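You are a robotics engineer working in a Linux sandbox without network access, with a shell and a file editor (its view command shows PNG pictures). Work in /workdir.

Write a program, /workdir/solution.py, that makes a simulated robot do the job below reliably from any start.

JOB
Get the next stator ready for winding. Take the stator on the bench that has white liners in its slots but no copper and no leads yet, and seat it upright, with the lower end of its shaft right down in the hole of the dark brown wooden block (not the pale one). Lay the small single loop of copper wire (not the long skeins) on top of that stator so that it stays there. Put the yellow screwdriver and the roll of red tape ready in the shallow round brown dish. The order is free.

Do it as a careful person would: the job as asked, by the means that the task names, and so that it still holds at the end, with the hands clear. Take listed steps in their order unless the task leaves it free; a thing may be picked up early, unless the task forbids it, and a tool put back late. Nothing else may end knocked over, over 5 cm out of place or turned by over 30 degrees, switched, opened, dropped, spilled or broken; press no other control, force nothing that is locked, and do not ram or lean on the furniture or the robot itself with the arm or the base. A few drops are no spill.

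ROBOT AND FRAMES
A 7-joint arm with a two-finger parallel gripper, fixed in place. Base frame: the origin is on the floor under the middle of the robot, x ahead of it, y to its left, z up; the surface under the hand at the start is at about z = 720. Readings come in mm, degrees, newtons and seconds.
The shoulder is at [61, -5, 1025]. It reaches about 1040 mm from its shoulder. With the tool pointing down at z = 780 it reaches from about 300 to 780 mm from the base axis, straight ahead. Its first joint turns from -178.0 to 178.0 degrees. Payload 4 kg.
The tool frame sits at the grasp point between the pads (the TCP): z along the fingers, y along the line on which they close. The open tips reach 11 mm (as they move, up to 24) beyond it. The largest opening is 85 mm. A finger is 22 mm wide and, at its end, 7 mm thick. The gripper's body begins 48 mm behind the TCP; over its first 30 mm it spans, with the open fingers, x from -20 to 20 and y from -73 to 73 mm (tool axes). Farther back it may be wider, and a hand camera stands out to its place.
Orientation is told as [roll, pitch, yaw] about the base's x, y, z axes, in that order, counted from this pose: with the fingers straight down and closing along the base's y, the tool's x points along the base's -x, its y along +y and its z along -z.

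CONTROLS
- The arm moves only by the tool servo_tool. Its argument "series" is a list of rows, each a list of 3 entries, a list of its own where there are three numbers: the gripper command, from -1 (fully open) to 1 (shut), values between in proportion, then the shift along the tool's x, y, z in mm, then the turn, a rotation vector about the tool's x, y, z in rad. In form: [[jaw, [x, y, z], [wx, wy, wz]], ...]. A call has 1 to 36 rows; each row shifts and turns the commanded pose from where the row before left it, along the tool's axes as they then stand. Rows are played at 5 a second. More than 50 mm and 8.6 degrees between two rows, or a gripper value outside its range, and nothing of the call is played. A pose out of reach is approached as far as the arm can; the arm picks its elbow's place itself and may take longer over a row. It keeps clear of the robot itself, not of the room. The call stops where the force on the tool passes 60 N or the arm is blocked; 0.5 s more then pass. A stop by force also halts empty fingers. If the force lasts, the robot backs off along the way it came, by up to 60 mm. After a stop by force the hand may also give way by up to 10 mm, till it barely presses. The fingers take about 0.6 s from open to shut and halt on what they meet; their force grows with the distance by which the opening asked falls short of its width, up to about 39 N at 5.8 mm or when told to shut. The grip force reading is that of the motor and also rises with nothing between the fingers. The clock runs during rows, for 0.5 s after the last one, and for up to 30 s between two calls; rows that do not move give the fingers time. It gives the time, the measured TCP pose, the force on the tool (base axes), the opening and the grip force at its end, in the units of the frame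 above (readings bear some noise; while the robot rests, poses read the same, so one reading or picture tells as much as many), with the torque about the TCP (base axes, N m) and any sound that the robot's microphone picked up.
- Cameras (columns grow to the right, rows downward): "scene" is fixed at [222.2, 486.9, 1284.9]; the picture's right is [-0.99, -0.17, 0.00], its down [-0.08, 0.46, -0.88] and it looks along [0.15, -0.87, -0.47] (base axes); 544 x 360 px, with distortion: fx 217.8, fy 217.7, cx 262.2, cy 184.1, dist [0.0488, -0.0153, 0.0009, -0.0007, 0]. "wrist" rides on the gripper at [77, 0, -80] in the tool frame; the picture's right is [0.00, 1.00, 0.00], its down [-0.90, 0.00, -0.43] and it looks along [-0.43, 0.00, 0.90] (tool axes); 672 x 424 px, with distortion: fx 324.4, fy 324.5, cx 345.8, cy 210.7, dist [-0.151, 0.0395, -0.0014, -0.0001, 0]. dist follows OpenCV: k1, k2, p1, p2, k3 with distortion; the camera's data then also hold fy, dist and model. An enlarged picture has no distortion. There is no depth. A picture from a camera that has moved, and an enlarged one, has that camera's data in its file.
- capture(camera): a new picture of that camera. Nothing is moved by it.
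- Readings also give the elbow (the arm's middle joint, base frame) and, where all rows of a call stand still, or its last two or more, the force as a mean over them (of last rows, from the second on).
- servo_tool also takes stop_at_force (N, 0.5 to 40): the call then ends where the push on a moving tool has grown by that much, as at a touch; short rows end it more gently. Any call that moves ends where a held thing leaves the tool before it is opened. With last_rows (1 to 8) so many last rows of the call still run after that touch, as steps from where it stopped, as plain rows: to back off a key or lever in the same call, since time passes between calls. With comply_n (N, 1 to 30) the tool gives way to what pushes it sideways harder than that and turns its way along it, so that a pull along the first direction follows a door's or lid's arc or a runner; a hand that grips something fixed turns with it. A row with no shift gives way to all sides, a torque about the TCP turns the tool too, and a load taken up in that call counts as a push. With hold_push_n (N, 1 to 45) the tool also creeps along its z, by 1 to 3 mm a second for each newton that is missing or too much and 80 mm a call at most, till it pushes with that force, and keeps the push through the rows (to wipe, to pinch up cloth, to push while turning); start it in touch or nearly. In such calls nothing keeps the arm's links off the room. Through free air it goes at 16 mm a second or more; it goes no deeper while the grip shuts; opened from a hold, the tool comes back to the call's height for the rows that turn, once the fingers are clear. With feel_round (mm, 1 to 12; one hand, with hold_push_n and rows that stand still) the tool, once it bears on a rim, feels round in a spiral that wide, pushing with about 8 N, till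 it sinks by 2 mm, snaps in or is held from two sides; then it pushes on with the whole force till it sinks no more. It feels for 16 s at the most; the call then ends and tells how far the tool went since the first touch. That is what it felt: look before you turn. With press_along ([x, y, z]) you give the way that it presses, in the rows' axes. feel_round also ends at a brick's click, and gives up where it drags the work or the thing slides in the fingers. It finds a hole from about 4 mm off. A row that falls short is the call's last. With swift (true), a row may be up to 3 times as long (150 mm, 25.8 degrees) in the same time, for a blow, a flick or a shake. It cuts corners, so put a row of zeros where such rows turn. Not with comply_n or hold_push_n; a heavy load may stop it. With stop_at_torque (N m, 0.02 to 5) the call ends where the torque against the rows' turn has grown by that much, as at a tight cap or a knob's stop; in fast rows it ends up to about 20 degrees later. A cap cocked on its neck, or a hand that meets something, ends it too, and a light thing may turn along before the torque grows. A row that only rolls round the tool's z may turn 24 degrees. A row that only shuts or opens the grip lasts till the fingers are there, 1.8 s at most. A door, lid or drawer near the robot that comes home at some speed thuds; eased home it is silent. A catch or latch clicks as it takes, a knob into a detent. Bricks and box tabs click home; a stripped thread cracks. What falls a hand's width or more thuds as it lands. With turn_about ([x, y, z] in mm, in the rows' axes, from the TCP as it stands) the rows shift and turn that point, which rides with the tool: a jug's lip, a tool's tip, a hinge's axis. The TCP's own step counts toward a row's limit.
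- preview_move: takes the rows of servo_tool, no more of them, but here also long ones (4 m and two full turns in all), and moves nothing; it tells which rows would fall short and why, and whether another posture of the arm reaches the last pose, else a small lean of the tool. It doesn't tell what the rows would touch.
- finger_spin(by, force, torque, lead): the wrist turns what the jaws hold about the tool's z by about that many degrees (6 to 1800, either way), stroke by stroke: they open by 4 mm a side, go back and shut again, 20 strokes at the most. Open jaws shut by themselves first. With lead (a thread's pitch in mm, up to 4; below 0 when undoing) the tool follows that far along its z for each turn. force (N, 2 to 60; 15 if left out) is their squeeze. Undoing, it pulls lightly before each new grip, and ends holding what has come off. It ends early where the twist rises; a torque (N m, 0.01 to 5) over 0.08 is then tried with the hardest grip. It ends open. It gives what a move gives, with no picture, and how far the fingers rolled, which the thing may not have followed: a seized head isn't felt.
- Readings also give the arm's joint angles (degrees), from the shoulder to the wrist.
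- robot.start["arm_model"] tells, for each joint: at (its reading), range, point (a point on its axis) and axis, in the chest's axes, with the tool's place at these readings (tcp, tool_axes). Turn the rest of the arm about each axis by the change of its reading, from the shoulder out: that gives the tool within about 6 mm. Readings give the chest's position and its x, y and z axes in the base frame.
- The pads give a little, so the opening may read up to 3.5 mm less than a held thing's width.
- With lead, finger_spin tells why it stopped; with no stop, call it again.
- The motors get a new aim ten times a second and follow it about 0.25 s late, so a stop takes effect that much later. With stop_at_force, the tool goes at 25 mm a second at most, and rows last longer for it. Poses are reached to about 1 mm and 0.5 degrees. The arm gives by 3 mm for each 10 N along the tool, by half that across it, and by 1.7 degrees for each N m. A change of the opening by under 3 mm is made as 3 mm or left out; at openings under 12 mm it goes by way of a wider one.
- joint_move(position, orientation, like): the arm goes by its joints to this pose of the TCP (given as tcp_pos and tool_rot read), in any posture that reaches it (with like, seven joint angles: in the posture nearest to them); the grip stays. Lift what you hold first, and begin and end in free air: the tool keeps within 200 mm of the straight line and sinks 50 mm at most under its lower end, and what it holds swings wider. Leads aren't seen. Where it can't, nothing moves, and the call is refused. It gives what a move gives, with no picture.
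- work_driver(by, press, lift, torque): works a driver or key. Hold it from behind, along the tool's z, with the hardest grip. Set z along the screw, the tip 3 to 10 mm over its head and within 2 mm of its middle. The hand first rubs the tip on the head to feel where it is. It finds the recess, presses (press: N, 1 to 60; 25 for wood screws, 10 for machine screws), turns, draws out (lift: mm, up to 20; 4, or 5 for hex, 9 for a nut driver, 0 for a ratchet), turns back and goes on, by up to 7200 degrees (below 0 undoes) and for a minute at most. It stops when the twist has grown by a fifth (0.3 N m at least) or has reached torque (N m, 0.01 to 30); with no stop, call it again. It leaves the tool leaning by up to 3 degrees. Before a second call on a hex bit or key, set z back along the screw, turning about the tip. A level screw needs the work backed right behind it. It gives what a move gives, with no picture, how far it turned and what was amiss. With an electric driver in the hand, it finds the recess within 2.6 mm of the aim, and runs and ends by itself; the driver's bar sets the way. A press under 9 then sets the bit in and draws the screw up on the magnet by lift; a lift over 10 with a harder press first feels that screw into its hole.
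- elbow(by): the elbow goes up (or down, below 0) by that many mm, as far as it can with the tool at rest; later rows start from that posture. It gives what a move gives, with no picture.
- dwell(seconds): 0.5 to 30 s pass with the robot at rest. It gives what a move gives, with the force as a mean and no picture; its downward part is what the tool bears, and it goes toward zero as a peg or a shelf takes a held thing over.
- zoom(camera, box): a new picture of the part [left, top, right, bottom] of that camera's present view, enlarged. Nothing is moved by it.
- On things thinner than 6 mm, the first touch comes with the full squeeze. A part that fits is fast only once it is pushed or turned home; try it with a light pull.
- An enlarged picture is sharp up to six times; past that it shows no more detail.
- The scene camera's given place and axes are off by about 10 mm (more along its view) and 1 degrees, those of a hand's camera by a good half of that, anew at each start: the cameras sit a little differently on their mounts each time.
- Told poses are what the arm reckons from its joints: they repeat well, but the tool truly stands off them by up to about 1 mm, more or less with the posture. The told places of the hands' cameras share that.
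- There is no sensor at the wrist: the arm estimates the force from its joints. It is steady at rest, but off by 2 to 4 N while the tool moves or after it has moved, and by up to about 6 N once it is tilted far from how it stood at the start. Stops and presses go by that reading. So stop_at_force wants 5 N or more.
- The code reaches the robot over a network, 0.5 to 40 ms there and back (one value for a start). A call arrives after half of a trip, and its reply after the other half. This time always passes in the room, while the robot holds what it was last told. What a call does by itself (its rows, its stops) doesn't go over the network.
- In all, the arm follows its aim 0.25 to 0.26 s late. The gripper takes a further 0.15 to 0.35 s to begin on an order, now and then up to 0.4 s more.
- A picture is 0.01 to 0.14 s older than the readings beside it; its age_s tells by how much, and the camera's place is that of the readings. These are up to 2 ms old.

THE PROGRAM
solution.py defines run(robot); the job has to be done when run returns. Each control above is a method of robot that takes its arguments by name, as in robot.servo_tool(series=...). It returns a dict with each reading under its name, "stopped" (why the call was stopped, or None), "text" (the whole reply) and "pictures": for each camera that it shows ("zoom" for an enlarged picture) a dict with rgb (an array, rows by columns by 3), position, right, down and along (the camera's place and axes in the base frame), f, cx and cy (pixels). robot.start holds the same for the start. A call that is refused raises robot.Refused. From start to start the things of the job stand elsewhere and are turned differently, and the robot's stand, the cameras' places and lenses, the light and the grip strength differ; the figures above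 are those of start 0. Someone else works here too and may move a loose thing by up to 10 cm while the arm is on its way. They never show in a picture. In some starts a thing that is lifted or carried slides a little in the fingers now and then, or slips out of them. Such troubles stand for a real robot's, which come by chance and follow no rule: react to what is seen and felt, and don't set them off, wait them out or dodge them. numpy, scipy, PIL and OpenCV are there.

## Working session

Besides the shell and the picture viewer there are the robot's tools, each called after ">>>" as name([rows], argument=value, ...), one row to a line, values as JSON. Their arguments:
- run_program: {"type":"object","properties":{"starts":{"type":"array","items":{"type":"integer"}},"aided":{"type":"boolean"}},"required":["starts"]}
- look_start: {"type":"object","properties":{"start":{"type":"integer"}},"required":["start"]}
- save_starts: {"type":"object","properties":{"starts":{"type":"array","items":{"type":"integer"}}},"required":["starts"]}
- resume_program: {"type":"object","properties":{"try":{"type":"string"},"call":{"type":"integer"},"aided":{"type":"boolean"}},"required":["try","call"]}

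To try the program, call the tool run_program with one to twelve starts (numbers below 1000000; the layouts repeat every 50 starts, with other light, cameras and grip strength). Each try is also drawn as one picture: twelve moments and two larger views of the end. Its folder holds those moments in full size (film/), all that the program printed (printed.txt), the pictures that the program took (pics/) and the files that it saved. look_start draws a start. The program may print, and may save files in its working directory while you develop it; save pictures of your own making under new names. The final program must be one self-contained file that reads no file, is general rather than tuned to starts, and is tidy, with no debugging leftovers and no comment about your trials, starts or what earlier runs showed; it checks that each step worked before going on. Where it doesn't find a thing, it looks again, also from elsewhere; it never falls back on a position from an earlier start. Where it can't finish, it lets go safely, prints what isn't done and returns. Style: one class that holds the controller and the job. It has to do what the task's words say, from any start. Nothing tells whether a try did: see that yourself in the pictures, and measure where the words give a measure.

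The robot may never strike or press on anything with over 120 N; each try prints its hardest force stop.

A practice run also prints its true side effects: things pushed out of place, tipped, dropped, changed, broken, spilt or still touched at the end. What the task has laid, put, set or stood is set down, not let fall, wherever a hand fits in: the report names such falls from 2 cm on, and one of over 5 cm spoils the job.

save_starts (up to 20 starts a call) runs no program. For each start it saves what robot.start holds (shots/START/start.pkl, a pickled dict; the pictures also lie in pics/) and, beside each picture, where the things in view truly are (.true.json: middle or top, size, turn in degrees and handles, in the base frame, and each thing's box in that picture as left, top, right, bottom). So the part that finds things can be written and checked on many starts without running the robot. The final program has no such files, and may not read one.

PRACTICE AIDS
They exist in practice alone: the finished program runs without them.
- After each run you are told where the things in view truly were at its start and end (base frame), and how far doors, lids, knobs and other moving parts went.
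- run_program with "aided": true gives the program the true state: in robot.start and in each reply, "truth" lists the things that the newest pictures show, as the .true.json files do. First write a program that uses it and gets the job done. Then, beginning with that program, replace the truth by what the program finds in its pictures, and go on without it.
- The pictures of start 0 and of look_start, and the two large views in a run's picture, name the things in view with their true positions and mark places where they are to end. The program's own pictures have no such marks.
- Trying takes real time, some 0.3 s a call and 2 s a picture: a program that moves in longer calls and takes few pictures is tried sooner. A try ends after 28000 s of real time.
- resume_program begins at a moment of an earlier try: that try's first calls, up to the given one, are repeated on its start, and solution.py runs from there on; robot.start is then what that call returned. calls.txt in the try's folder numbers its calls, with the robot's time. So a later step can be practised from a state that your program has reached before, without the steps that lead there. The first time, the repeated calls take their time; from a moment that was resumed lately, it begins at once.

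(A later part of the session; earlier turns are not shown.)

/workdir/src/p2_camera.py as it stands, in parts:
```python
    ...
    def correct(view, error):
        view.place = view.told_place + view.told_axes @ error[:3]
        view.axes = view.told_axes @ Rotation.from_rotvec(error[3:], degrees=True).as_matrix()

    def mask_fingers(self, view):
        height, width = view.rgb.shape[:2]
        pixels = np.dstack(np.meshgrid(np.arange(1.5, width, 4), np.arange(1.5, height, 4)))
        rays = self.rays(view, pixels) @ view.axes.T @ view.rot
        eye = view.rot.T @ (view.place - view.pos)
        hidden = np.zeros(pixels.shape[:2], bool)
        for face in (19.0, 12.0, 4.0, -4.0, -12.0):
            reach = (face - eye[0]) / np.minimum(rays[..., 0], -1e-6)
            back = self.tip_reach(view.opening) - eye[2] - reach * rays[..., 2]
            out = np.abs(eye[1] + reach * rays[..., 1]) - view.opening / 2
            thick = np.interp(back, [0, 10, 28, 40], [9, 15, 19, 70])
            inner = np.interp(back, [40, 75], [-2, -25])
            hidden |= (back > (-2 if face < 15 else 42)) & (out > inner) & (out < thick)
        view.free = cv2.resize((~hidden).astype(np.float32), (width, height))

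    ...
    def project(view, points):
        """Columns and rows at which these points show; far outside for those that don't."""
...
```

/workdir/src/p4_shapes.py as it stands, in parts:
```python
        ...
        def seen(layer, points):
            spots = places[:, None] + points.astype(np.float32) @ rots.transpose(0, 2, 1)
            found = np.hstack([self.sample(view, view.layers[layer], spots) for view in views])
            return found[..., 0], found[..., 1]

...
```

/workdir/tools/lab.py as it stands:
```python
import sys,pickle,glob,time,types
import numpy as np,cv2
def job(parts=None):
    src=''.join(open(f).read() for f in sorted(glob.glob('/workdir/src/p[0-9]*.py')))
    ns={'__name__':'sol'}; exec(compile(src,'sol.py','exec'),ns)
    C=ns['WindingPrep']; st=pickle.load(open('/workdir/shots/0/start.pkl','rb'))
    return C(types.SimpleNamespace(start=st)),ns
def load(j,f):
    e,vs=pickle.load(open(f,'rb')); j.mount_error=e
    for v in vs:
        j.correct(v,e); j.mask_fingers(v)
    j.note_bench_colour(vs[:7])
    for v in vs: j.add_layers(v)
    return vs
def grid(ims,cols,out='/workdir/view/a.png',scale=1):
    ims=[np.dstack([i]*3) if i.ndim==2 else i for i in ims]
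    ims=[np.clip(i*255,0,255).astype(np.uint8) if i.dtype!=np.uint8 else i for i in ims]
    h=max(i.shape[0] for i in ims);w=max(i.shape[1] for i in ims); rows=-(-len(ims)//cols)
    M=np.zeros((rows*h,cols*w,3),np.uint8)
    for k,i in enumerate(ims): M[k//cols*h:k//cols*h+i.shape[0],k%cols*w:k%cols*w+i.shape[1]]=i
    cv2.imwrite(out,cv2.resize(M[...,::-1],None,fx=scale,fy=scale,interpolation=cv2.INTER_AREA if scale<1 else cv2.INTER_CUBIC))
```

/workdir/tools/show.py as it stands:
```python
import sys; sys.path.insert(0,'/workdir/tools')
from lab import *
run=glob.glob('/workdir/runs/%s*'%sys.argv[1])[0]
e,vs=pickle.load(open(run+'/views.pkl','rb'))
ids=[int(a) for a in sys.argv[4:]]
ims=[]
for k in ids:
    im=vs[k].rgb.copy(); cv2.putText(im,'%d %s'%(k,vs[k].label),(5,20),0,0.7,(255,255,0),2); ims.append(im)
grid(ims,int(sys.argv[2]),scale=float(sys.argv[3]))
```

```bash
cd /workdir; tools/sm 014; tools/lg 014_start0 17 30| sed 's/ q \[[^]]*\]//'
```

```text
== 014_start0
With the tape: the fingers missed the tape.;NOTE tape False;C tape False ;H tape m [-0.4 -0.3 -1.5] t [-2.7 -0.4 -0] e0.71 p0.76;L 3.4;H screwdriver m [3.8 -0.2 -2.3] t [-0 7.4 0.6] e0.58 p0.00;L 0.6;H stator m [1.6 -0.3 0.7] t [-2.6 0.7 0.4] e0.38 p0.00;H stator m [0 0.1 -0.1] t [-0.1 -0 0.1] e0.36 p0.00;L 2.3;H loop m [0.7 0.1 0.7] t [7.3 1.3 -2] e0.66 p0.84;H loop m [1.4 0.7 -3.7] t [-0.2 2.5 -0.9] e0.66 p0.78;L 0.7;C loop True [11.1 13 16.8 2.5 9.4 20];The job is done.;
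== 014_start2
H tape m [7.7 -1.2 -9.7] t [-1.7 6.3 0] e0.68 p0.80;L 11.2;H screwdriver m [-5.3 1 -12.2] t [0 10.1 -1.3] e0.51 p0.00;L 8.5;H stator m [0.4 -0.6 -1.9] t [-15.1 -9.9 -10.4] e0.32 p0.00;H stator m [-12.8 1 12.9] t [10.8 10.7 12.8] e0.30 p0.00;L -0.5;H loop m [4.6 0.7 -5.7] t [11.5 6.8 -2.3] e0.60 p0.81;H loop m [1 0.3 -0.2] t [5.9 -1.5 -1.9] e0.60 p0.79;L 3.9;C loop True [16.9 17 20.1 4.2 8.5 26.7];The job is done.;
== 014_start3
H tape m [-1.5 1 2.1] t [-0 -3.1 -0] e0.72 p0.91;L -0.7;H screwdriver m [4.3 0.9 -0.2] t [0 -11.3 -0.6] e0.43 p0.00;L 6.8;H stator m [-8.8 -0.9 7.7] t [-14.3 -17.4 -14.6] e0.30 p0.00;H stator m [8.3 -0.8 -7.5] t [-0.9 -3.8 0.5] e0.26 p0.00;L 24.5;H stator m [4.1 -0.6 -4] t [-6.5 8.2 2.9] e0.28 p0.00;NOTE block False;NOTE block False;NOTE block False;NOTE block False;With the stator: the block is not to be seen.;C stator False ;H stator m [5.1 0.6 6.3] t [13.3 10.4 -11.5] e0.42 p0.00;H stator m [0.2 0.5 -0.1] t [0.6 -0 0.5] e0.36 p0.00;L 1.7;H loop m [1.5 1.4 0.7] t [4 1 -2] e0.68 p0.79;H loop m [1.1 0.7 -0.8] t [5 -1.1 0] e0.64 p0.79;L -1.2;C loop True [11.4 10.6 21.6 7.9 2.1 19.8];The job is done.;
== 014_start4
H tape m [7.8 -0.3 -8.7] t [0.3 0.9 -0] e0.73 p0.88;L 5.4;H screwdriver m [-5 1.4 6.4] t [-0.3 -17.8 0.7] e0.49 p0.00;L -0.4;H stator m [-1.9 -0.3 6.1] t [3.5 4.8 -2.6] e0.38 p0.00;H stator m [-3.5 -0.1 3.1] t [0 0.4 -0.2] e0.34 p0.00;L 0.9;H loop m [4 0.6 -6.3] t [0.9 5.5 -2.2] e0.66 p0.77;H loop m [2.8 -0.1 -2.1] t [-3 0.8 0.7] e0.62 p0.81;L 4.3;C loop True [14.9 14.3 19.5 2.3 0 17];The job is done.;
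== 014_start5
H tape m [-0.1 0.3 -0.9] t [-1.2 -1.6 -0] e0.72 p0.85;L 2.6;H screwdriver m [3.5 -0.3 -1.2] t [0 0 -0.3] e0.40 p0.00;L 1.8;H stator m [1.3 0.4 1.5] t [0.9 1.7 0.9] e0.34 p0.00;H stator m [-0.6 0.4 0.4] t [-0.1 0.6 0.4] e0.31 p0.00;L 2.3;H loop m [1.1 -0.3 -0.1] t [-3.6 1 -2.4] e0.65 p0.78;H loop m [1.9 1 -4.5] t [3.2 3.9 -0.8] e0.70 p0.77;L 2.7;C loop True [11.8 11.5 15.9 8.7 14.2 19.9];The job is done.;
== 014_start6
H tape m [3.5 0.7 -4.4] t [2.8 2.1 0] e0.72 p0.86;L 5.1;H screwdriver m [3.6 0.4 1.4] t [0 -3.7 0.2] e0.54 p0.00;L -0.5;H stator m [-8.4 0.1 -4.5] t [-7.2 -25.6 -22.1] e0.30 p0.00;H stator m [6.7 1.5 -13.3] t [-7.4 0 7] e0.29 p0.00;L 24.9;H stator m [-2.7 -0.1 -2.2] t [15.4 4.3 14.4] e0.28 p0.00;NOTE block False;NOTE block False;NOTE block False;NOTE block False;With the stator: the block is not to be seen.;C stator False ;H stator m [-5.4 -0.3 -2.4] t [-12.1 -20.4 -19.9] e0.30 p0.00;H stator m [7.9 -1.3 0.3] t [-10.1 5.9 11.2] e0.30 p0.00;L 25.4;H stator m [-11 -1 0.9] t [18.2 8.9 11.9] e0.24 p0.00;NOTE block False;NOTE block False;NOTE block False;NOTE block False;With the stator: the block is not to be seen.;C stator False ;H stator m [5 -0.1 -6.5] t [-11 -15 -16.5] e0.30 p0.00;H stator m [-2 -0.3 8.5] t [30.5 13.6 7.2] e0.38 p0.00;L 3.0;H loop m [1.5 1 1.2] t [-1.3 0.6 -2.9] e0.61 p0.78;H loop m [3.2 -0.7 -4.8] t [-3.5 1.1 0.4] e0.58 p0.73;NOTE stator False;H loop m [-1.1 0.1 0.9] t [-1.5 -0.8 0.1] e0.58 p0.77;L 1.7;C loop True [10.6 9.4 15.2 10.1 12.6 22];The job is done.;
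 #17 servo t=55 [375.5 -569.3 810.2] [0 0 -105] op 85.2 F [-0.4 -1.3 1.2] 
 #18 servo t=56 [374 -572.2 784.2] [0 0 -105] op 85.2 F [0.2 -0.9 0.5] 
 #19 servo t=59 [373.5 -572.3 746] [-0 -0 -105] op 85.2 F [0.5 -0.1 -0.8] 
 #20 servo t=60 [373.5 -572.3 746.1] [-0 -0 -105] op 0.0 F [0.5 -0.1 -0.8] 
With the tape: the fingers missed the tape.
 #21 servo t=62 [373.6 -572.3 746.1] [-0 -0 -105] op 14.8 F [0.5 -0.1 -0.7] 
 #22 servo t=63 [373.2 -572.4 816.3] [-0 -0 -105] op 14.8 F [0.6 -0.5 0.3] 
 #23 servo t=65 [373.3 -572.3 816] [-0 -0 -105] op 85.2 F [0.6 -0.5 0.3] 
 #24 servo t=68 [397.9 -111.2 928.6] [-0 15 -100] op 85.2 F [-0.5 -1.2 0.4] 
 truth insulating tape [410.0, -526.0, 729.0] 64.0 0
 #25 LOOK 8 overlook
NOTE dish (([399 , -104.8, 760]), 'yaw 0 tilt 0.0 p0.73 e0.60')
NOTE tape False
 #26 servo t=70 [397.7 -112 928.5] [-0 16 -100] op 85.2 F [-0.4 -1.2 0.5] 
 #27 servo t=73 [369.9 -573.7 907.5] [0 16 -160] op 85.2 F [-0.2 0.1 0.4] 
 #28 servo t=74 [368 -574.2 907.6] [0 15 -160] op 85.2 F [0.4 -0.4 1] 
 #29 LOOK 9 overlook
NOTE tape (([410.7, -526.2, 739]), 'yaw 0 tilt 0.0 p0.91 e0.71')
CONFIRM tape False 
 #30 servo t=75 [368.3 -574.3 907.4] [0 15 -160] op 85.2 F [0 -0.4 1] 
```

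```bash
cd /workdir; tools/lg 014_start6 50 165| sed 's/ q \[[^]]*\]//' | cut -c1-130 | head -150
```

```text
 #50 servo t=109 [318.3 -82.8 826] [0 12 -75] op 85.3 F [-0.8 -0.1 -1.7] 
 #51 servo t=110 [332.8 -67.7 927.8] [-0 15 -80] op 85.3 F [-0.8 -0.7 -1.4] 
 truth taped screwdriver [308.0, -41.0, 751.0] 106.0 32
 #52 LOOK 12 overlook
NOTE dish (([331.1, -60.8, 760]), 'yaw 0 tilt 0.0 p0.70 e0.81')
NOTE screwdriver (([317.4, -71.6, 744.6]), 'yaw 106 tilt 4.1 p0.87 e0.60')
CONFIRM screwdriver True 
 #53 servo t=114 [332.8 -67.7 927.8] [-0 15 -80] op 85.3 F [-0.7 -0.7 -1.4] 
 #54 servo t=117 [836.6 80.2 903.1] [0 46 -140] op 85.3 F [2.6 -0.4 -0.5] 
 #55 servo t=118 [835.6 82 900.9] [0 46 -140] op 85.3 F [1.8 -0.4 -0.5] 
 #56 LOOK 13 overlook
NOTE stator (([905.5, 139.5, 759.2]), 'yaw -1 tilt 19.0 p0.84 e0.59')
 #57 servo t=120 [835.6 82 900.9] [0 46 -140] op 49.9 F [1.8 -0.4 -0.5] 
 #58 servo t=123 [868.7 117.5 882.7] [-23 43 158] op 49.9 F [2 -1.4 -0.7] 
 #59 LOOK 14 hover
NOTE stator (([905.1, 139.8, 759.3]), 'yaw -2 tilt 18.7 p0.78 e0.62')
 #60 servo t=125 [868.6 117.4 882.2] [-23 43 158] op 49.9 F [2 -1.4 -0.7] 
 #61 servo t=127 [883.1 121.5 834] [-22 43 158] op 49.9 F [1.3 -0.7 0.4] 
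 #62 servo t=129 [912 125 806.4] [-22 43 158] op 49.9 F [2.1 -1.1 -0.3] 
 #63 servo t=130 [911.9 125 806.3] [-22 43 158] op 13.9 F [2.4 -1.1 -0.5] 
 #64 servo t=132 [907.8 105.6 806.9] [-22 43 158] op 13.9 F [0.9 -0.5 -8.7] 
 #65 servo t=133 [889.4 111.3 807.2] [-22 43 158] op 13.9 F [3.2 -1.2 -9.8] 
 #66 servo t=134 [869.7 117.4 807.2] [-22 43 158] op 13.9 F [3.3 -1.4 -13.1] 
 #67 servo t=136 [849.7 122.5 807.6] [-22 43 158] op 13.9 F [2.5 -0.9 -13] 
 #68 servo t=137 [831.1 128.1 809.4] [-22 43 158] op 13.9 F [1.6 -0.7 -12.3] 
 #69 servo t=139 [812.6 133.4 821.8] [-22 43 158] op 13.9 F [0.9 -1.7 -11.9] 
 #70 servo t=141 [793.1 138.7 823.7] [-22 43 158] op 13.9 F [2.6 -1.5 -13.7] 
 #71 servo t=143 [773.1 134 824.8] [-22 43 158] op 13.9 F [1.7 -1 -11.3] 
 #72 servo t=144 [753 130.6 826.1] [-22 43 158] op 13.9 F [2.5 0 -12.1] 
 #73 servo t=145 [753.2 130.3 841] [-22 43 158] op 13.9 F [1.9 -1 -13.2] 
 #74 servo t=146 [753.7 131.1 866.1] [-22 43 158] op 13.9 F [3.2 -0.4 -12.7] 
 #75 servo t=151 [546.9 89.4 874.1] [0 56 -94] op 13.9 F [-0.1 -1.2 -11.8] 
 truth lined stator [547.0, 91.0, 842.0] 10.0 1
 truth half-wound stator [816.0, -4.0, 779.0] -82.0 21
 #76 LOOK 15 hover
HOLD stator [-49.2 0.1 23.9] moved [-8.4 0.1 -4.5] turned [-7.2 -25.6 -22.1] e0.30 p0.00
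NOTE block (([430.6, 181 , 765]), 'yaw 1 tilt 0.0 p0.54 e0.59')
 #77 servo t=154 [445.3 159.3 866] [-67 65 -175] op 13.9 F [2.4 -0.9 -12.9] 
 truth lined stator [440.0, 177.0, 840.0] -6.0 33
 #78 LOOK 16 seat_stator
HOLD stator [-42.5 1.7 10.6] moved [6.7 1.5 -13.3] turned [-7.4 0 7] e0.29 p0.00
 #79 servo t=156 [439.6 172.4 851.7] [-72 72 -180] op 13.9 F [1.2 0.1 -12.7] 
 #80 servo t=157 [439.5 172.3 850.2] [-72 72 -179] op 14.5 F [3.4 -1.4 -11.9] stopped in row 3: the force on the tool changed by a
LOWER 24.9
 #81 servo t=158 [439.3 172.4 867.6] [-72 72 -180] op 14.5 F [2.2 -0.3 -13] 
 #82 servo t=160 [535.4 59 867] [-71 72 -178] op 14.5 F [2.5 -1.7 -13.7] 
 truth lined stator [531.0, 73.0, 839.0] -2.0 22
 #83 LOOK 17 hover
HOLD stator [-45.2 1.5 8.3] moved [-2.7 -0.1 -2.2] turned [15.4 4.3 14.4] e0.28 p0.00
NOTE block False
 #84 servo t=161 [535.5 59.5 947] [-70 72 -178] op 14.5 F [2.1 -0.5 -14] 
 truth lined stator [531.0, 73.0, 919.0] -2.0 21
 #85 LOOK 18 find_while_carrying
NOTE block False
 #86 servo t=163 [617.1 31.1 919.9] [-70 72 -178] op 14.5 F [1.2 -0.2 -13.2] 
 truth lined stator [612.0, 45.0, 892.0] -2.0 21
 #87 LOOK 19 find_while_carrying
NOTE block False
 #88 servo t=165 [452.8 86.4 974.6] [-70 72 -178] op 14.5 F [1.6 -0.8 -12.6] 
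 #89 servo t=166 [454.3 86.9 973.2] [-70 72 -178] op 14.5 F [1.9 -1 -13.1] 
 truth lined stator [450.0, 101.0, 945.0] -2.0 21
 #90 LOOK 20 find_while_carrying
NOTE block False
With the stator: the block is not to be seen.
 #91 dwell t=168 [454.3 86.9 973.2] [-70 72 -178] op 14.5 F [1.8 -1.1 -13.2] 
 #92 servo t=172 [754.3 128.9 870.5] [-22 43 158] op 13.9 F [2.4 -0.5 -12] 
 #93 servo t=173 [752.5 130.7 847.2] [-22 43 158] op 13.9 F [2.1 0.2 -12.6] 
 #94 servo t=176 [754.4 130.7 811.9] [-22 43 158] op 13.9 F [1.2 -0.1 -10.2] stopped in row 12: the force on the tool changed by a
 #95 servo t=178 [754.6 131.9 808.8] [-22 43 159] op 33.6 F [2.6 -0.4 -1.1] 
 #96 servo t=180 [717.7 125.7 863.4] [-22 43 159] op 33.9 F [2 0.2 -1.3] 
 #97 servo t=181 [717.7 125.6 863.1] [-22 43 159] op 85.3 F [2 0.2 -1.4] 
 #98 servo t=184 [723.7 146 926.5] [0 15 160] op 85.3 F [-0.5 -0.5 -1.2] 
 truth lined stator [743.0, 136.0, 776.0] -84.0 19
 #99 LOOK 21 overlook
NOTE stator (([738.9, 142.5, 760.3]), 'yaw -30 tilt 19.1 p0.85 e0.64')
CONFIRM stator False 
 #100 servo t=186 [723.7 146.1 926.3] [0 15 160] op 85.3 F [-0.4 -0.6 -1] 
 #101 servo t=187 [732.2 144.9 928.3] [-0 16 160] op 85.3 F [-0.5 -0.7 -0.7] 
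 #102 LOOK 22 overlook
NOTE stator (([738.9, 142.6, 759.5]), 'yaw -30 tilt 18.9 p0.85 e0.61')
 #103 servo t=190 [732.1 145 928.5] [-0 16 160] op 50.5 F [-0.3 -0.5 -0.7] 
 #104 servo t=192 [704.4 125.6 883.2] [-20 42 154] op 50.5 F [1.9 -0.1 -0.3] 
 #105 LOOK 23 hover
NOTE stator (([738.8, 142.5, 759.4]), 'yaw -4 tilt 18.8 p0.68 e0.63')
 #106 servo t=194 [704.5 125.9 883.2] [-20 42 154] op 50.5 F [1.8 0 -0.1] 
 #107 servo t=195 [716.6 125.4 834.4] [-21 42 154] op 50.5 F [1.3 -1.2 -2.6] 
 #108 servo t=198 [745.2 128.1 806.8] [-21 42 154] op 50.5 F [1 -0.6 -0.4] 
 #109 servo t=200 [745.3 127.7 806.9] [-21 42 154] op 14.5 F [1.1 -0.8 -0.7] 
 #110 servo t=202 [745.8 127.7 842.8] [-21 42 154] op 14.5 F [2.1 -1.1 -13.7] 
 #111 servo t=203 [745.6 127.2 866.3] [-21 42 154] op 14.5 F [1.8 -0.7 -12.4] 
 #112 servo t=208 [556.9 100 877.9] [-0 55 -90] op 13.9 F [-0.2 -0.9 -14] 
 #113 servo t=210 [553.7 101.3 872.8] [-0 55 -90] op 13.9 F [1.4 -1.3 -11.8] 
 #114 servo t=210 [556.1 100.6 875.7] [-0 55 -90] op 13.9 F [1.2 -1.2 -12.9] 
 truth lined stator [556.0, 103.0, 844.0] 15.0 1
 #115 LOOK 24 hover
HOLD stator [-46.4 -0.3 26.5] moved [-5.4 -0.3 -2.4] turned [-12.1 -20.4 -19.9] e0.30 p0.00
NOTE block (([430.7, 180.4, 765]), 'yaw 36 tilt 0.0 p0.59 e0.51')
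 #116 servo t=213 [446.3 160.6 866.3] [-61 63 -164] op 13.9 F [2.7 0.9 -13.7] 
 truth lined stator [439.0, 177.0, 839.0] -1.0 31
 #117 LOOK 25 seat_stator
HOLD stator [-38.5 -1.6 26.8] moved [7.9 -1.3 0.3] turned [-10.1 5.9 11.2] e0.30 p0.00
 #118 servo t=215 [438.5 162 852] [-46 69 -150] op 13.9 F [3 0.2 -7.1] 
 #119 servo t=216 [439.1 161.7 851.1] [-46 69 -150] op 13.9 F [2.6 -0.8 -11.1] stopped in row 3: the force on the tool changed by 
LOWER 25.4
 #120 servo t=217 [437.4 161.9 868.3] [-46 69 -151] op 13.9 F [1.9 -0.2 -12.9] 
 #121 servo t=219 [544 56.7 868.2] [-44 69 -148] op 14.5 F [1 -0.8 -13.6] 
 truth lined stator [540.0, 70.0, 839.0] 0.0 21
 #122 LOOK 26 hover
HOLD stator [-49.5 -2.6 27.7] moved [-11 -1 0.9] turned [18.2 8.9 11.9] e0.24 p0.00
NOTE block False
 #123 servo t=220 [543.9 57.5 948] [-44 69 -148] op 14.5 F [1.4 0.7 -12.6] 
 truth lined stator [540.0, 71.0, 919.0] 0.0 21
 #124 LOOK 27 find_while_carrying
NOTE block False
 #125 servo t=222 [627.9 31.6 925.3] [-44 69 -148] op 14.5 F [1.3 -0.5 -12.8] 
 truth lined stator [624.0, 45.0, 897.0] 0.0 21
 #126 LOOK 28 find_while_carrying
NOTE block False
 #127 servo t=224 [460 81.3 971.2] [-44 69 -148] op 14.5 F [2.9 -0.8 -12] 
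 truth lined stator [456.0, 95.0, 942.0] 0.0 21
 #128 LOOK 29 find_while_carrying
NOTE block False
With the stator: the block is not to be seen.
 #129 dwell t=226 [460.5 81.1 971] [-44 69 -148] op 14.5 F [2.6 -0.7 -12] 
 #130 servo t=230 [745.9 126.9 884.5] [-21 42 154] op 13.9 F [0.1 -1.1 -12.9] 
 #131 servo t=232 [745.6 127.3 846.7] [-21 42 154] op 13.9 F [1.7 -1 -11.7] 
 #132 servo t=234 [745.1 128.2 807.6] [-21 42 154] op 13.9 F [2.1 -1.3 -10.8] 
 #133 servo t=236 [745.1 128 806.5] [-21 42 154] op 34.8 F [1.3 0.5 -0.8] 
 #134 servo t=238 [709 126.3 861.4] [-21 42 154] op 34.8 F [1.2 -0.3 -2.3] 
 #135 servo t=240 [709.1 126.3 860.7] [-21 42 154] op 85.3 F [0.9 0.1 -1.6] 
 #136 servo t=242 [726.5 150.3 926.3] [0 16 160] op 85.3 F [-0.8 -0.8 -1] 
 truth lined stator [742.0, 137.0, 776.0] -85.0 19
 #137 LOOK 30 overlook
NOTE stator (([738.3, 143.2, 759.2]), 'yaw -5 tilt 18.9 p0.85 e0.64')
CONFIRM stator False 
 #138 servo t=244 [726.7 150.5 926] [0 16 160] op 85.3 F [-0.6 -0.9 -0.7] 
 #139 servo t=246 [732.4 145.4 927.4] [0 16 160] op 85.3 F [0.4 -0.1 -0.7] 
 #140 LOOK 31 overlook
NOTE stator (([738.6, 143 , 760.4]), 'yaw -5 tilt 18.9 p0.84 e0.61')
 #141 servo t=248 [732.5 145.3 927.3] [0 16 160] op 50.5 F [0.4 0.1 -0.7] 
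 #142 servo t=250 [703.9 129.7 886.1] [-18 41 151] op 50.5 F [1.9 -2.3 -1.2] 
 #143 LOOK 32 hover
NOTE stator (([738 , 143.1, 759.3]), 'yaw 19 tilt 19.3 p0.70 e0.64')
 #144 servo t=252 [704.1 129.9 886] [-18 41 151] op 50.5 F [2 -2.2 -1.4] 
 #145 servo t=254 [716.7 128.8 834.8] [-20 40 150] op 50.5 F [0.7 -1.3 -0.6] 
 #146 servo t=256 [745.6 128.9 806.9] [-20 40 150] op 50.5 F [0 -0.2 -1.1] 
 #147 servo t=258 [745.8 128.3 806.7] [-19 41 150] op 14.5 F [0.5 -2.1 -1.7] 
 #148 servo t=261 [745.8 128.2 841.8] [-19 41 151] op 14.5 F [1 -2.1 -12.2] 
 #149 servo t=262 [745.6 127.9 866.1] [-19 40 150] op 14.5 F [1.2 -1.4 -12.7] 
 #150 servo t=267 [548.6 90 874.7] [-0 55 -95] op 14.5 F [-0.8 -0.1 -11.9] 
```

```bash
cd /workdir; grep -a "CAL" runs/014*/log.txt | cut -c1-250; grep -a "half-wound\|spool" runs/014*/log.txt; python3 tools/show.py 014_start6 3 0.7 13 14 15 21 24 33
```

```text
runs/014_start0/log.txt:CAL [ 3.6  2.7 -2.7 -0.4 -0.3  0.6] [42.7  1.6  1.6] [('spool', array([887.5, 150. , 812. ]), 0.84), ('wound stator', array([815. , -72.5, 765. ]), 0.67)]
runs/014_start2/log.txt:CAL [ 0.8  3.  -6.7  0.  -0.1 -0.2] [43.3  1.9  1.6] [('spool', array([887.5, 150. , 812. ]), 0.83), ('wound stator', array([817.5, -72.5, 765. ]), 0.68)]
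runs/014_start3/log.txt:CAL [ 2.   4.5  8.9 -0.4 -0.2 -0.2] [44.1  1.4  0.5] [('spool', array([887.5, 155. , 812. ]), 0.86), ('wound stator', array([820., -75., 765.]), 0.66)]
runs/014_start4/log.txt:CAL [ 0.5 -1.  16.9  0.7 -0.5  0.2] [42.2  1.7  1.1] [('spool', array([885., 200., 812.]), 0.86), ('wound stator', array([820., -30., 765.]), 0.64)]
runs/014_start5/log.txt:CAL [-2.4  2.   0.1  0.4  0.7  0.3] [44.   2.4  1.9] [('spool', array([885. , 152.5, 812. ]), 0.87), ('wound stator', array([817.5, -75. , 765. ]), 0.66)]
runs/014_start6/log.txt:CAL [-3.7  2.9 -1.3 -0.   0.3  0.1] [43.3  1.5  0.8] [('spool', array([885. , 252.5, 812. ]), 0.88), ('wound stator', array([817.5,  25. , 765. ]), 0.64)]
runs/014_start0/log.txt:CAL [ 3.6  2.7 -2.7 -0.4 -0.3  0.6] [42.7  1.6  1.6] [('spool', array([887.5, 150. , 812. ]), 0.84), ('wound stator', array([815. , -72.5, 765. ]), 0.67)]
runs/014_start2/log.txt:CAL [ 0.8  3.  -6.7  0.  -0.1 -0.2] [43.3  1.9  1.6] [('spool', array([887.5, 150. , 812. ]), 0.83), ('wound stator', array([817.5, -72.5, 765. ]), 0.68)]
runs/014_start3/log.txt:CAL [ 2.   4.5  8.9 -0.4 -0.2 -0.2] [44.1  1.4  0.5] [('spool', array([887.5, 155. , 812. ]), 0.86), ('wound stator', array([820., -75., 765.]), 0.66)]
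runs/014_start4/log.txt:CAL [ 0.5 -1.  16.9  0.7 -0.5  0.2] [42.2  1.7  1.1] [('spool', array([885., 200., 812.]), 0.86), ('wound stator', array([820., -30., 765.]), 0.64)]
runs/014_start4/log.txt:      truth half-wound stator [821.0, -52.0, 779.0] -68.0 21
runs/014_start5/log.txt:CAL [-2.4  2.   0.1  0.4  0.7  0.3] [44.   2.4  1.9] [('spool', array([885. , 152.5, 812. ]), 0.87), ('wound stator', array([817.5, -75. , 765. ]), 0.66)]
runs/014_start5/log.txt:      truth half-wound stator [817.0, -106.0, 779.0] -56.0 21
runs/014_start6/log.txt:CAL [-3.7  2.9 -1.3 -0.   0.3  0.1] [43.3  1.5  0.8] [('spool', array([885. , 252.5, 812. ]), 0.88), ('wound stator', array([817.5,  25. , 765. ]), 0.64)]
runs/014_start6/log.txt:      truth half-wound stator [816.0, -4.0, 779.0] -82.0 21
```

View /workdir/view/a.png

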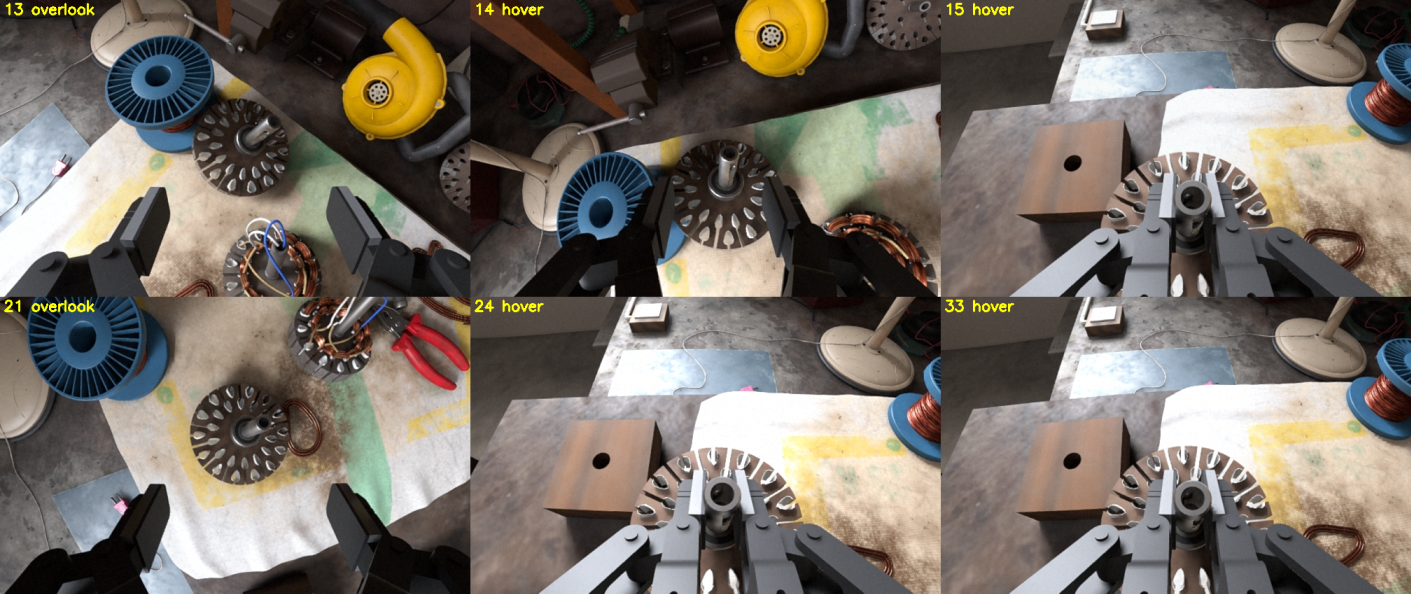

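```bash
cd /workdir; cat > /tmp/h.py <<'E'
import sys; sys.path.insert(0,'tools')
from lab import *
np.set_printoptions(precision=1,suppress=True,linewidth=170)
j,ns=job(); ims=[]
for r in ('014_start6','014_start3','014_start2','014_start5'):
    vs=load(j,'runs/%s/views.pkl'%r)
    v=[v for v in vs if v.held and v.held.name=='stator'][0]
    im=v.rgb.copy(); im[v.free<0.5]=(im[v.free<0.5]*0.6+[0,60,0]).astype(np.uint8)
    sh=j.shapes['stator']; place=v.pos+v.rot@v.held.place; rot=v.rot@v.held.rot
    im=cv2.resize(im,None,fx=2.4,fy=2.4,interpolation=cv2.INTER_CUBIC)
    for e in sh.edges:
        c,w=j.project(v,place+e[2]@rot.T)
        for a,b in zip(c,w): cv2.circle(im,(int((a+.5)*2.4),int((b+.5)*2.4)),1,(255,0,0),-1)
    ims.append(im[480:,500:1200])
grid(ims,2)
E
python3 /tmp/h.py
```

```text
(no output)
```

View /workdir/view/a.png

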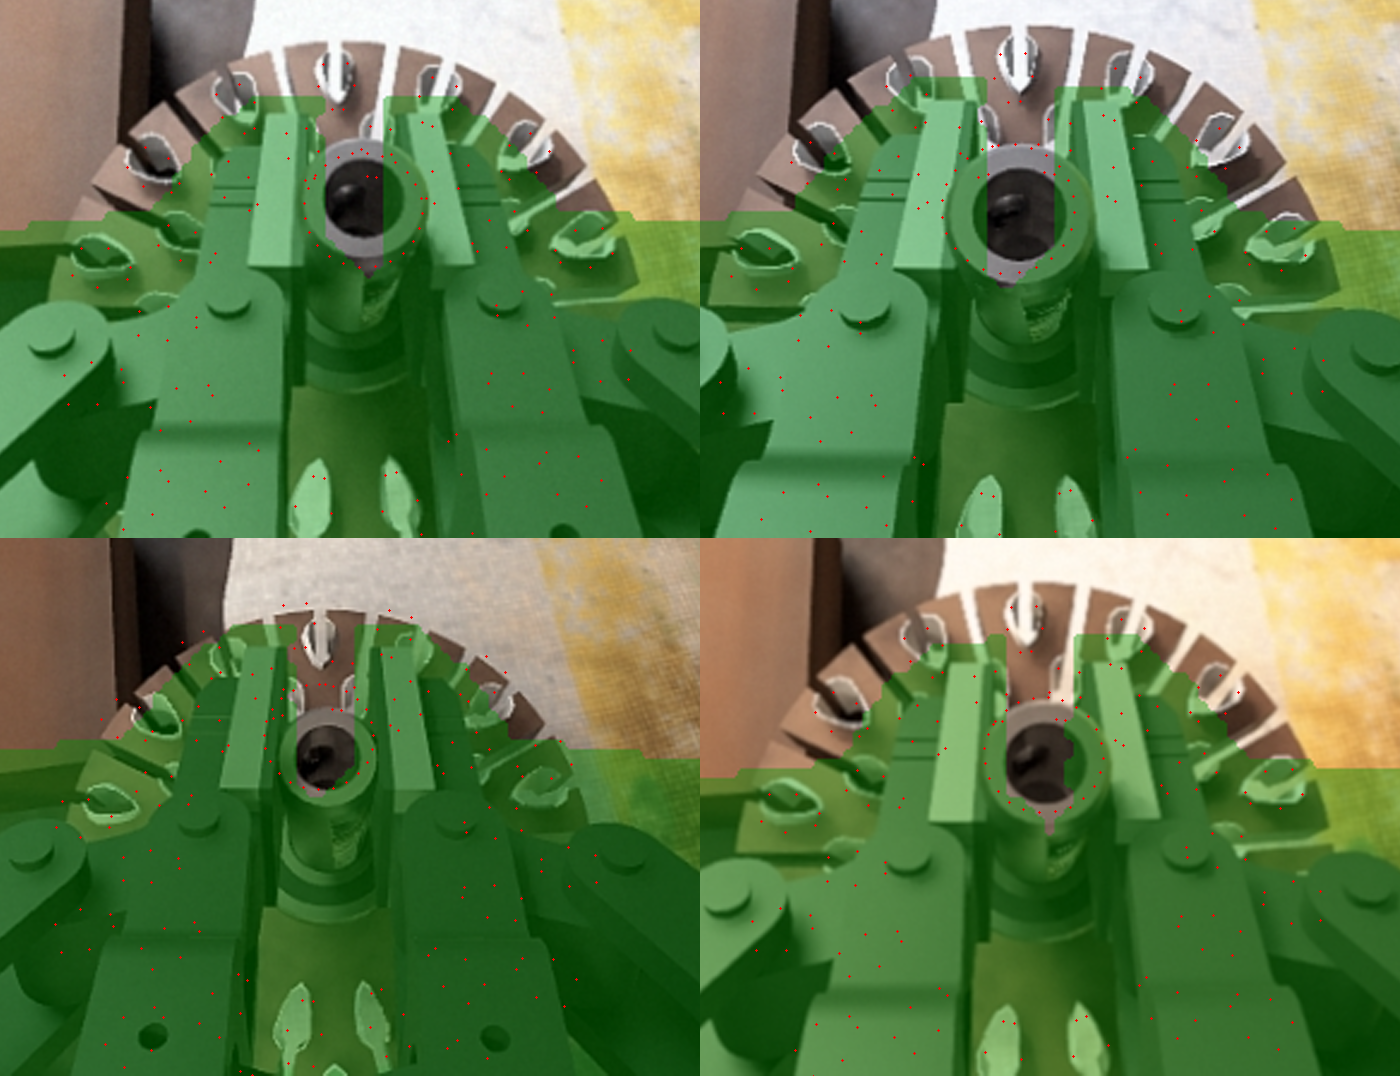

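```bash
cd /workdir; cat > /tmp/m.py <<'E'
import sys; sys.path.insert(0,'tools')
from lab import *
j,ns=job(); ims=[]
for r in ('014_start6','014_start2'):
    e,vs=pickle.load(open('runs/%s/views.pkl'%r,'rb')); seen=set()
    for v in vs:
        k=round(v.opening/8)
        if k in seen: continue
        seen.add(k); j.correct(v,e); j.mask_fingers(v)
        im=np.clip(v.rgb*1.4,0,255).astype(np.uint8); c,_=cv2.findContours((v.free<0.5).astype(np.uint8),cv2.RETR_LIST,cv2.CHAIN_APPROX_NONE); cv2.drawContours(im,c,-1,(0,255,0),1)
        ims.append(im[200:])
grid(ims,2)
E
python3 - <<'E'
import sys; sys.path.insert(0,'/workdir/tools'); from sub import *
sub('p2_camera.py','''            thick = np.interp(back, [0, 10, 28, 40], [9, 15, 19, 70])
            inner = np.interp(back, [40, 75], [-2, -25])
''','''            thick = np.interp(back, [0, 10, 28, 42, 60], [8, 13, 17, 22, 70])
            inner = np.interp(back, [40, 75], [-1, min(-1, 8 - view.opening / 2)])
''')
E
python3 /tmp/m.py
```

```text
(no output)
```

View /workdir/view/a.png

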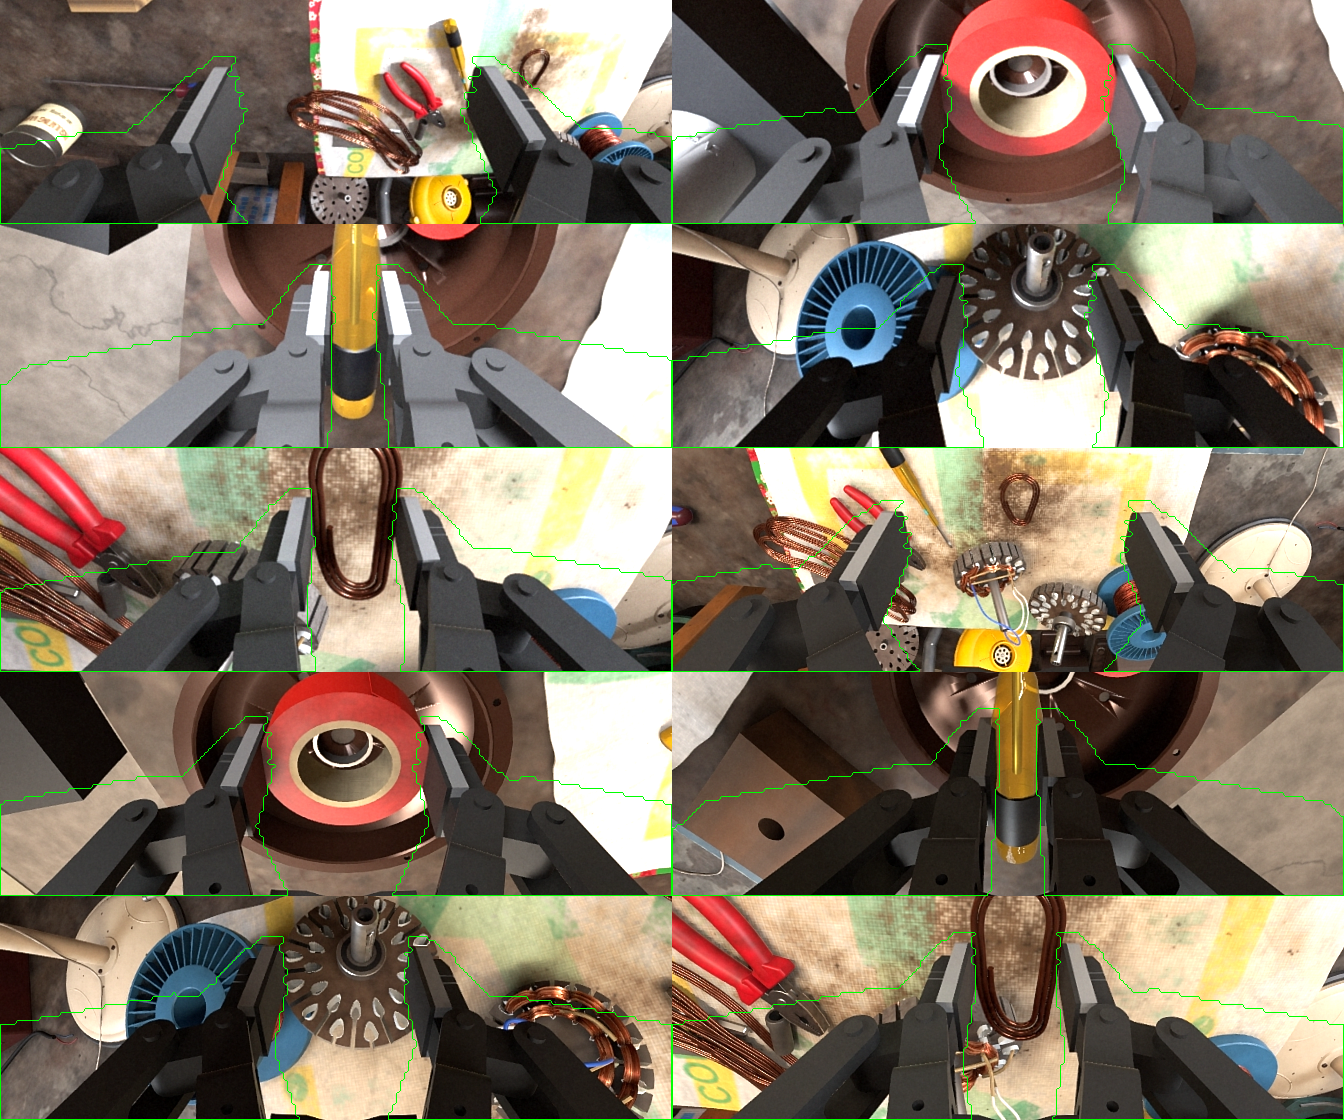

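```bash
cd /workdir; python3 - <<'E'
import sys; sys.path.insert(0,'/workdir/tools'); from sub import *
sub('p2_camera.py','''[0, 10, 28, 42, 60], [8, 13, 17, 22, 70])''','''[0, 10, 28, 48, 58, 100], [8, 12, 16, 19, 34, 62])''')
E
python3 /tmp/m.py
```

```text
(no output)
```

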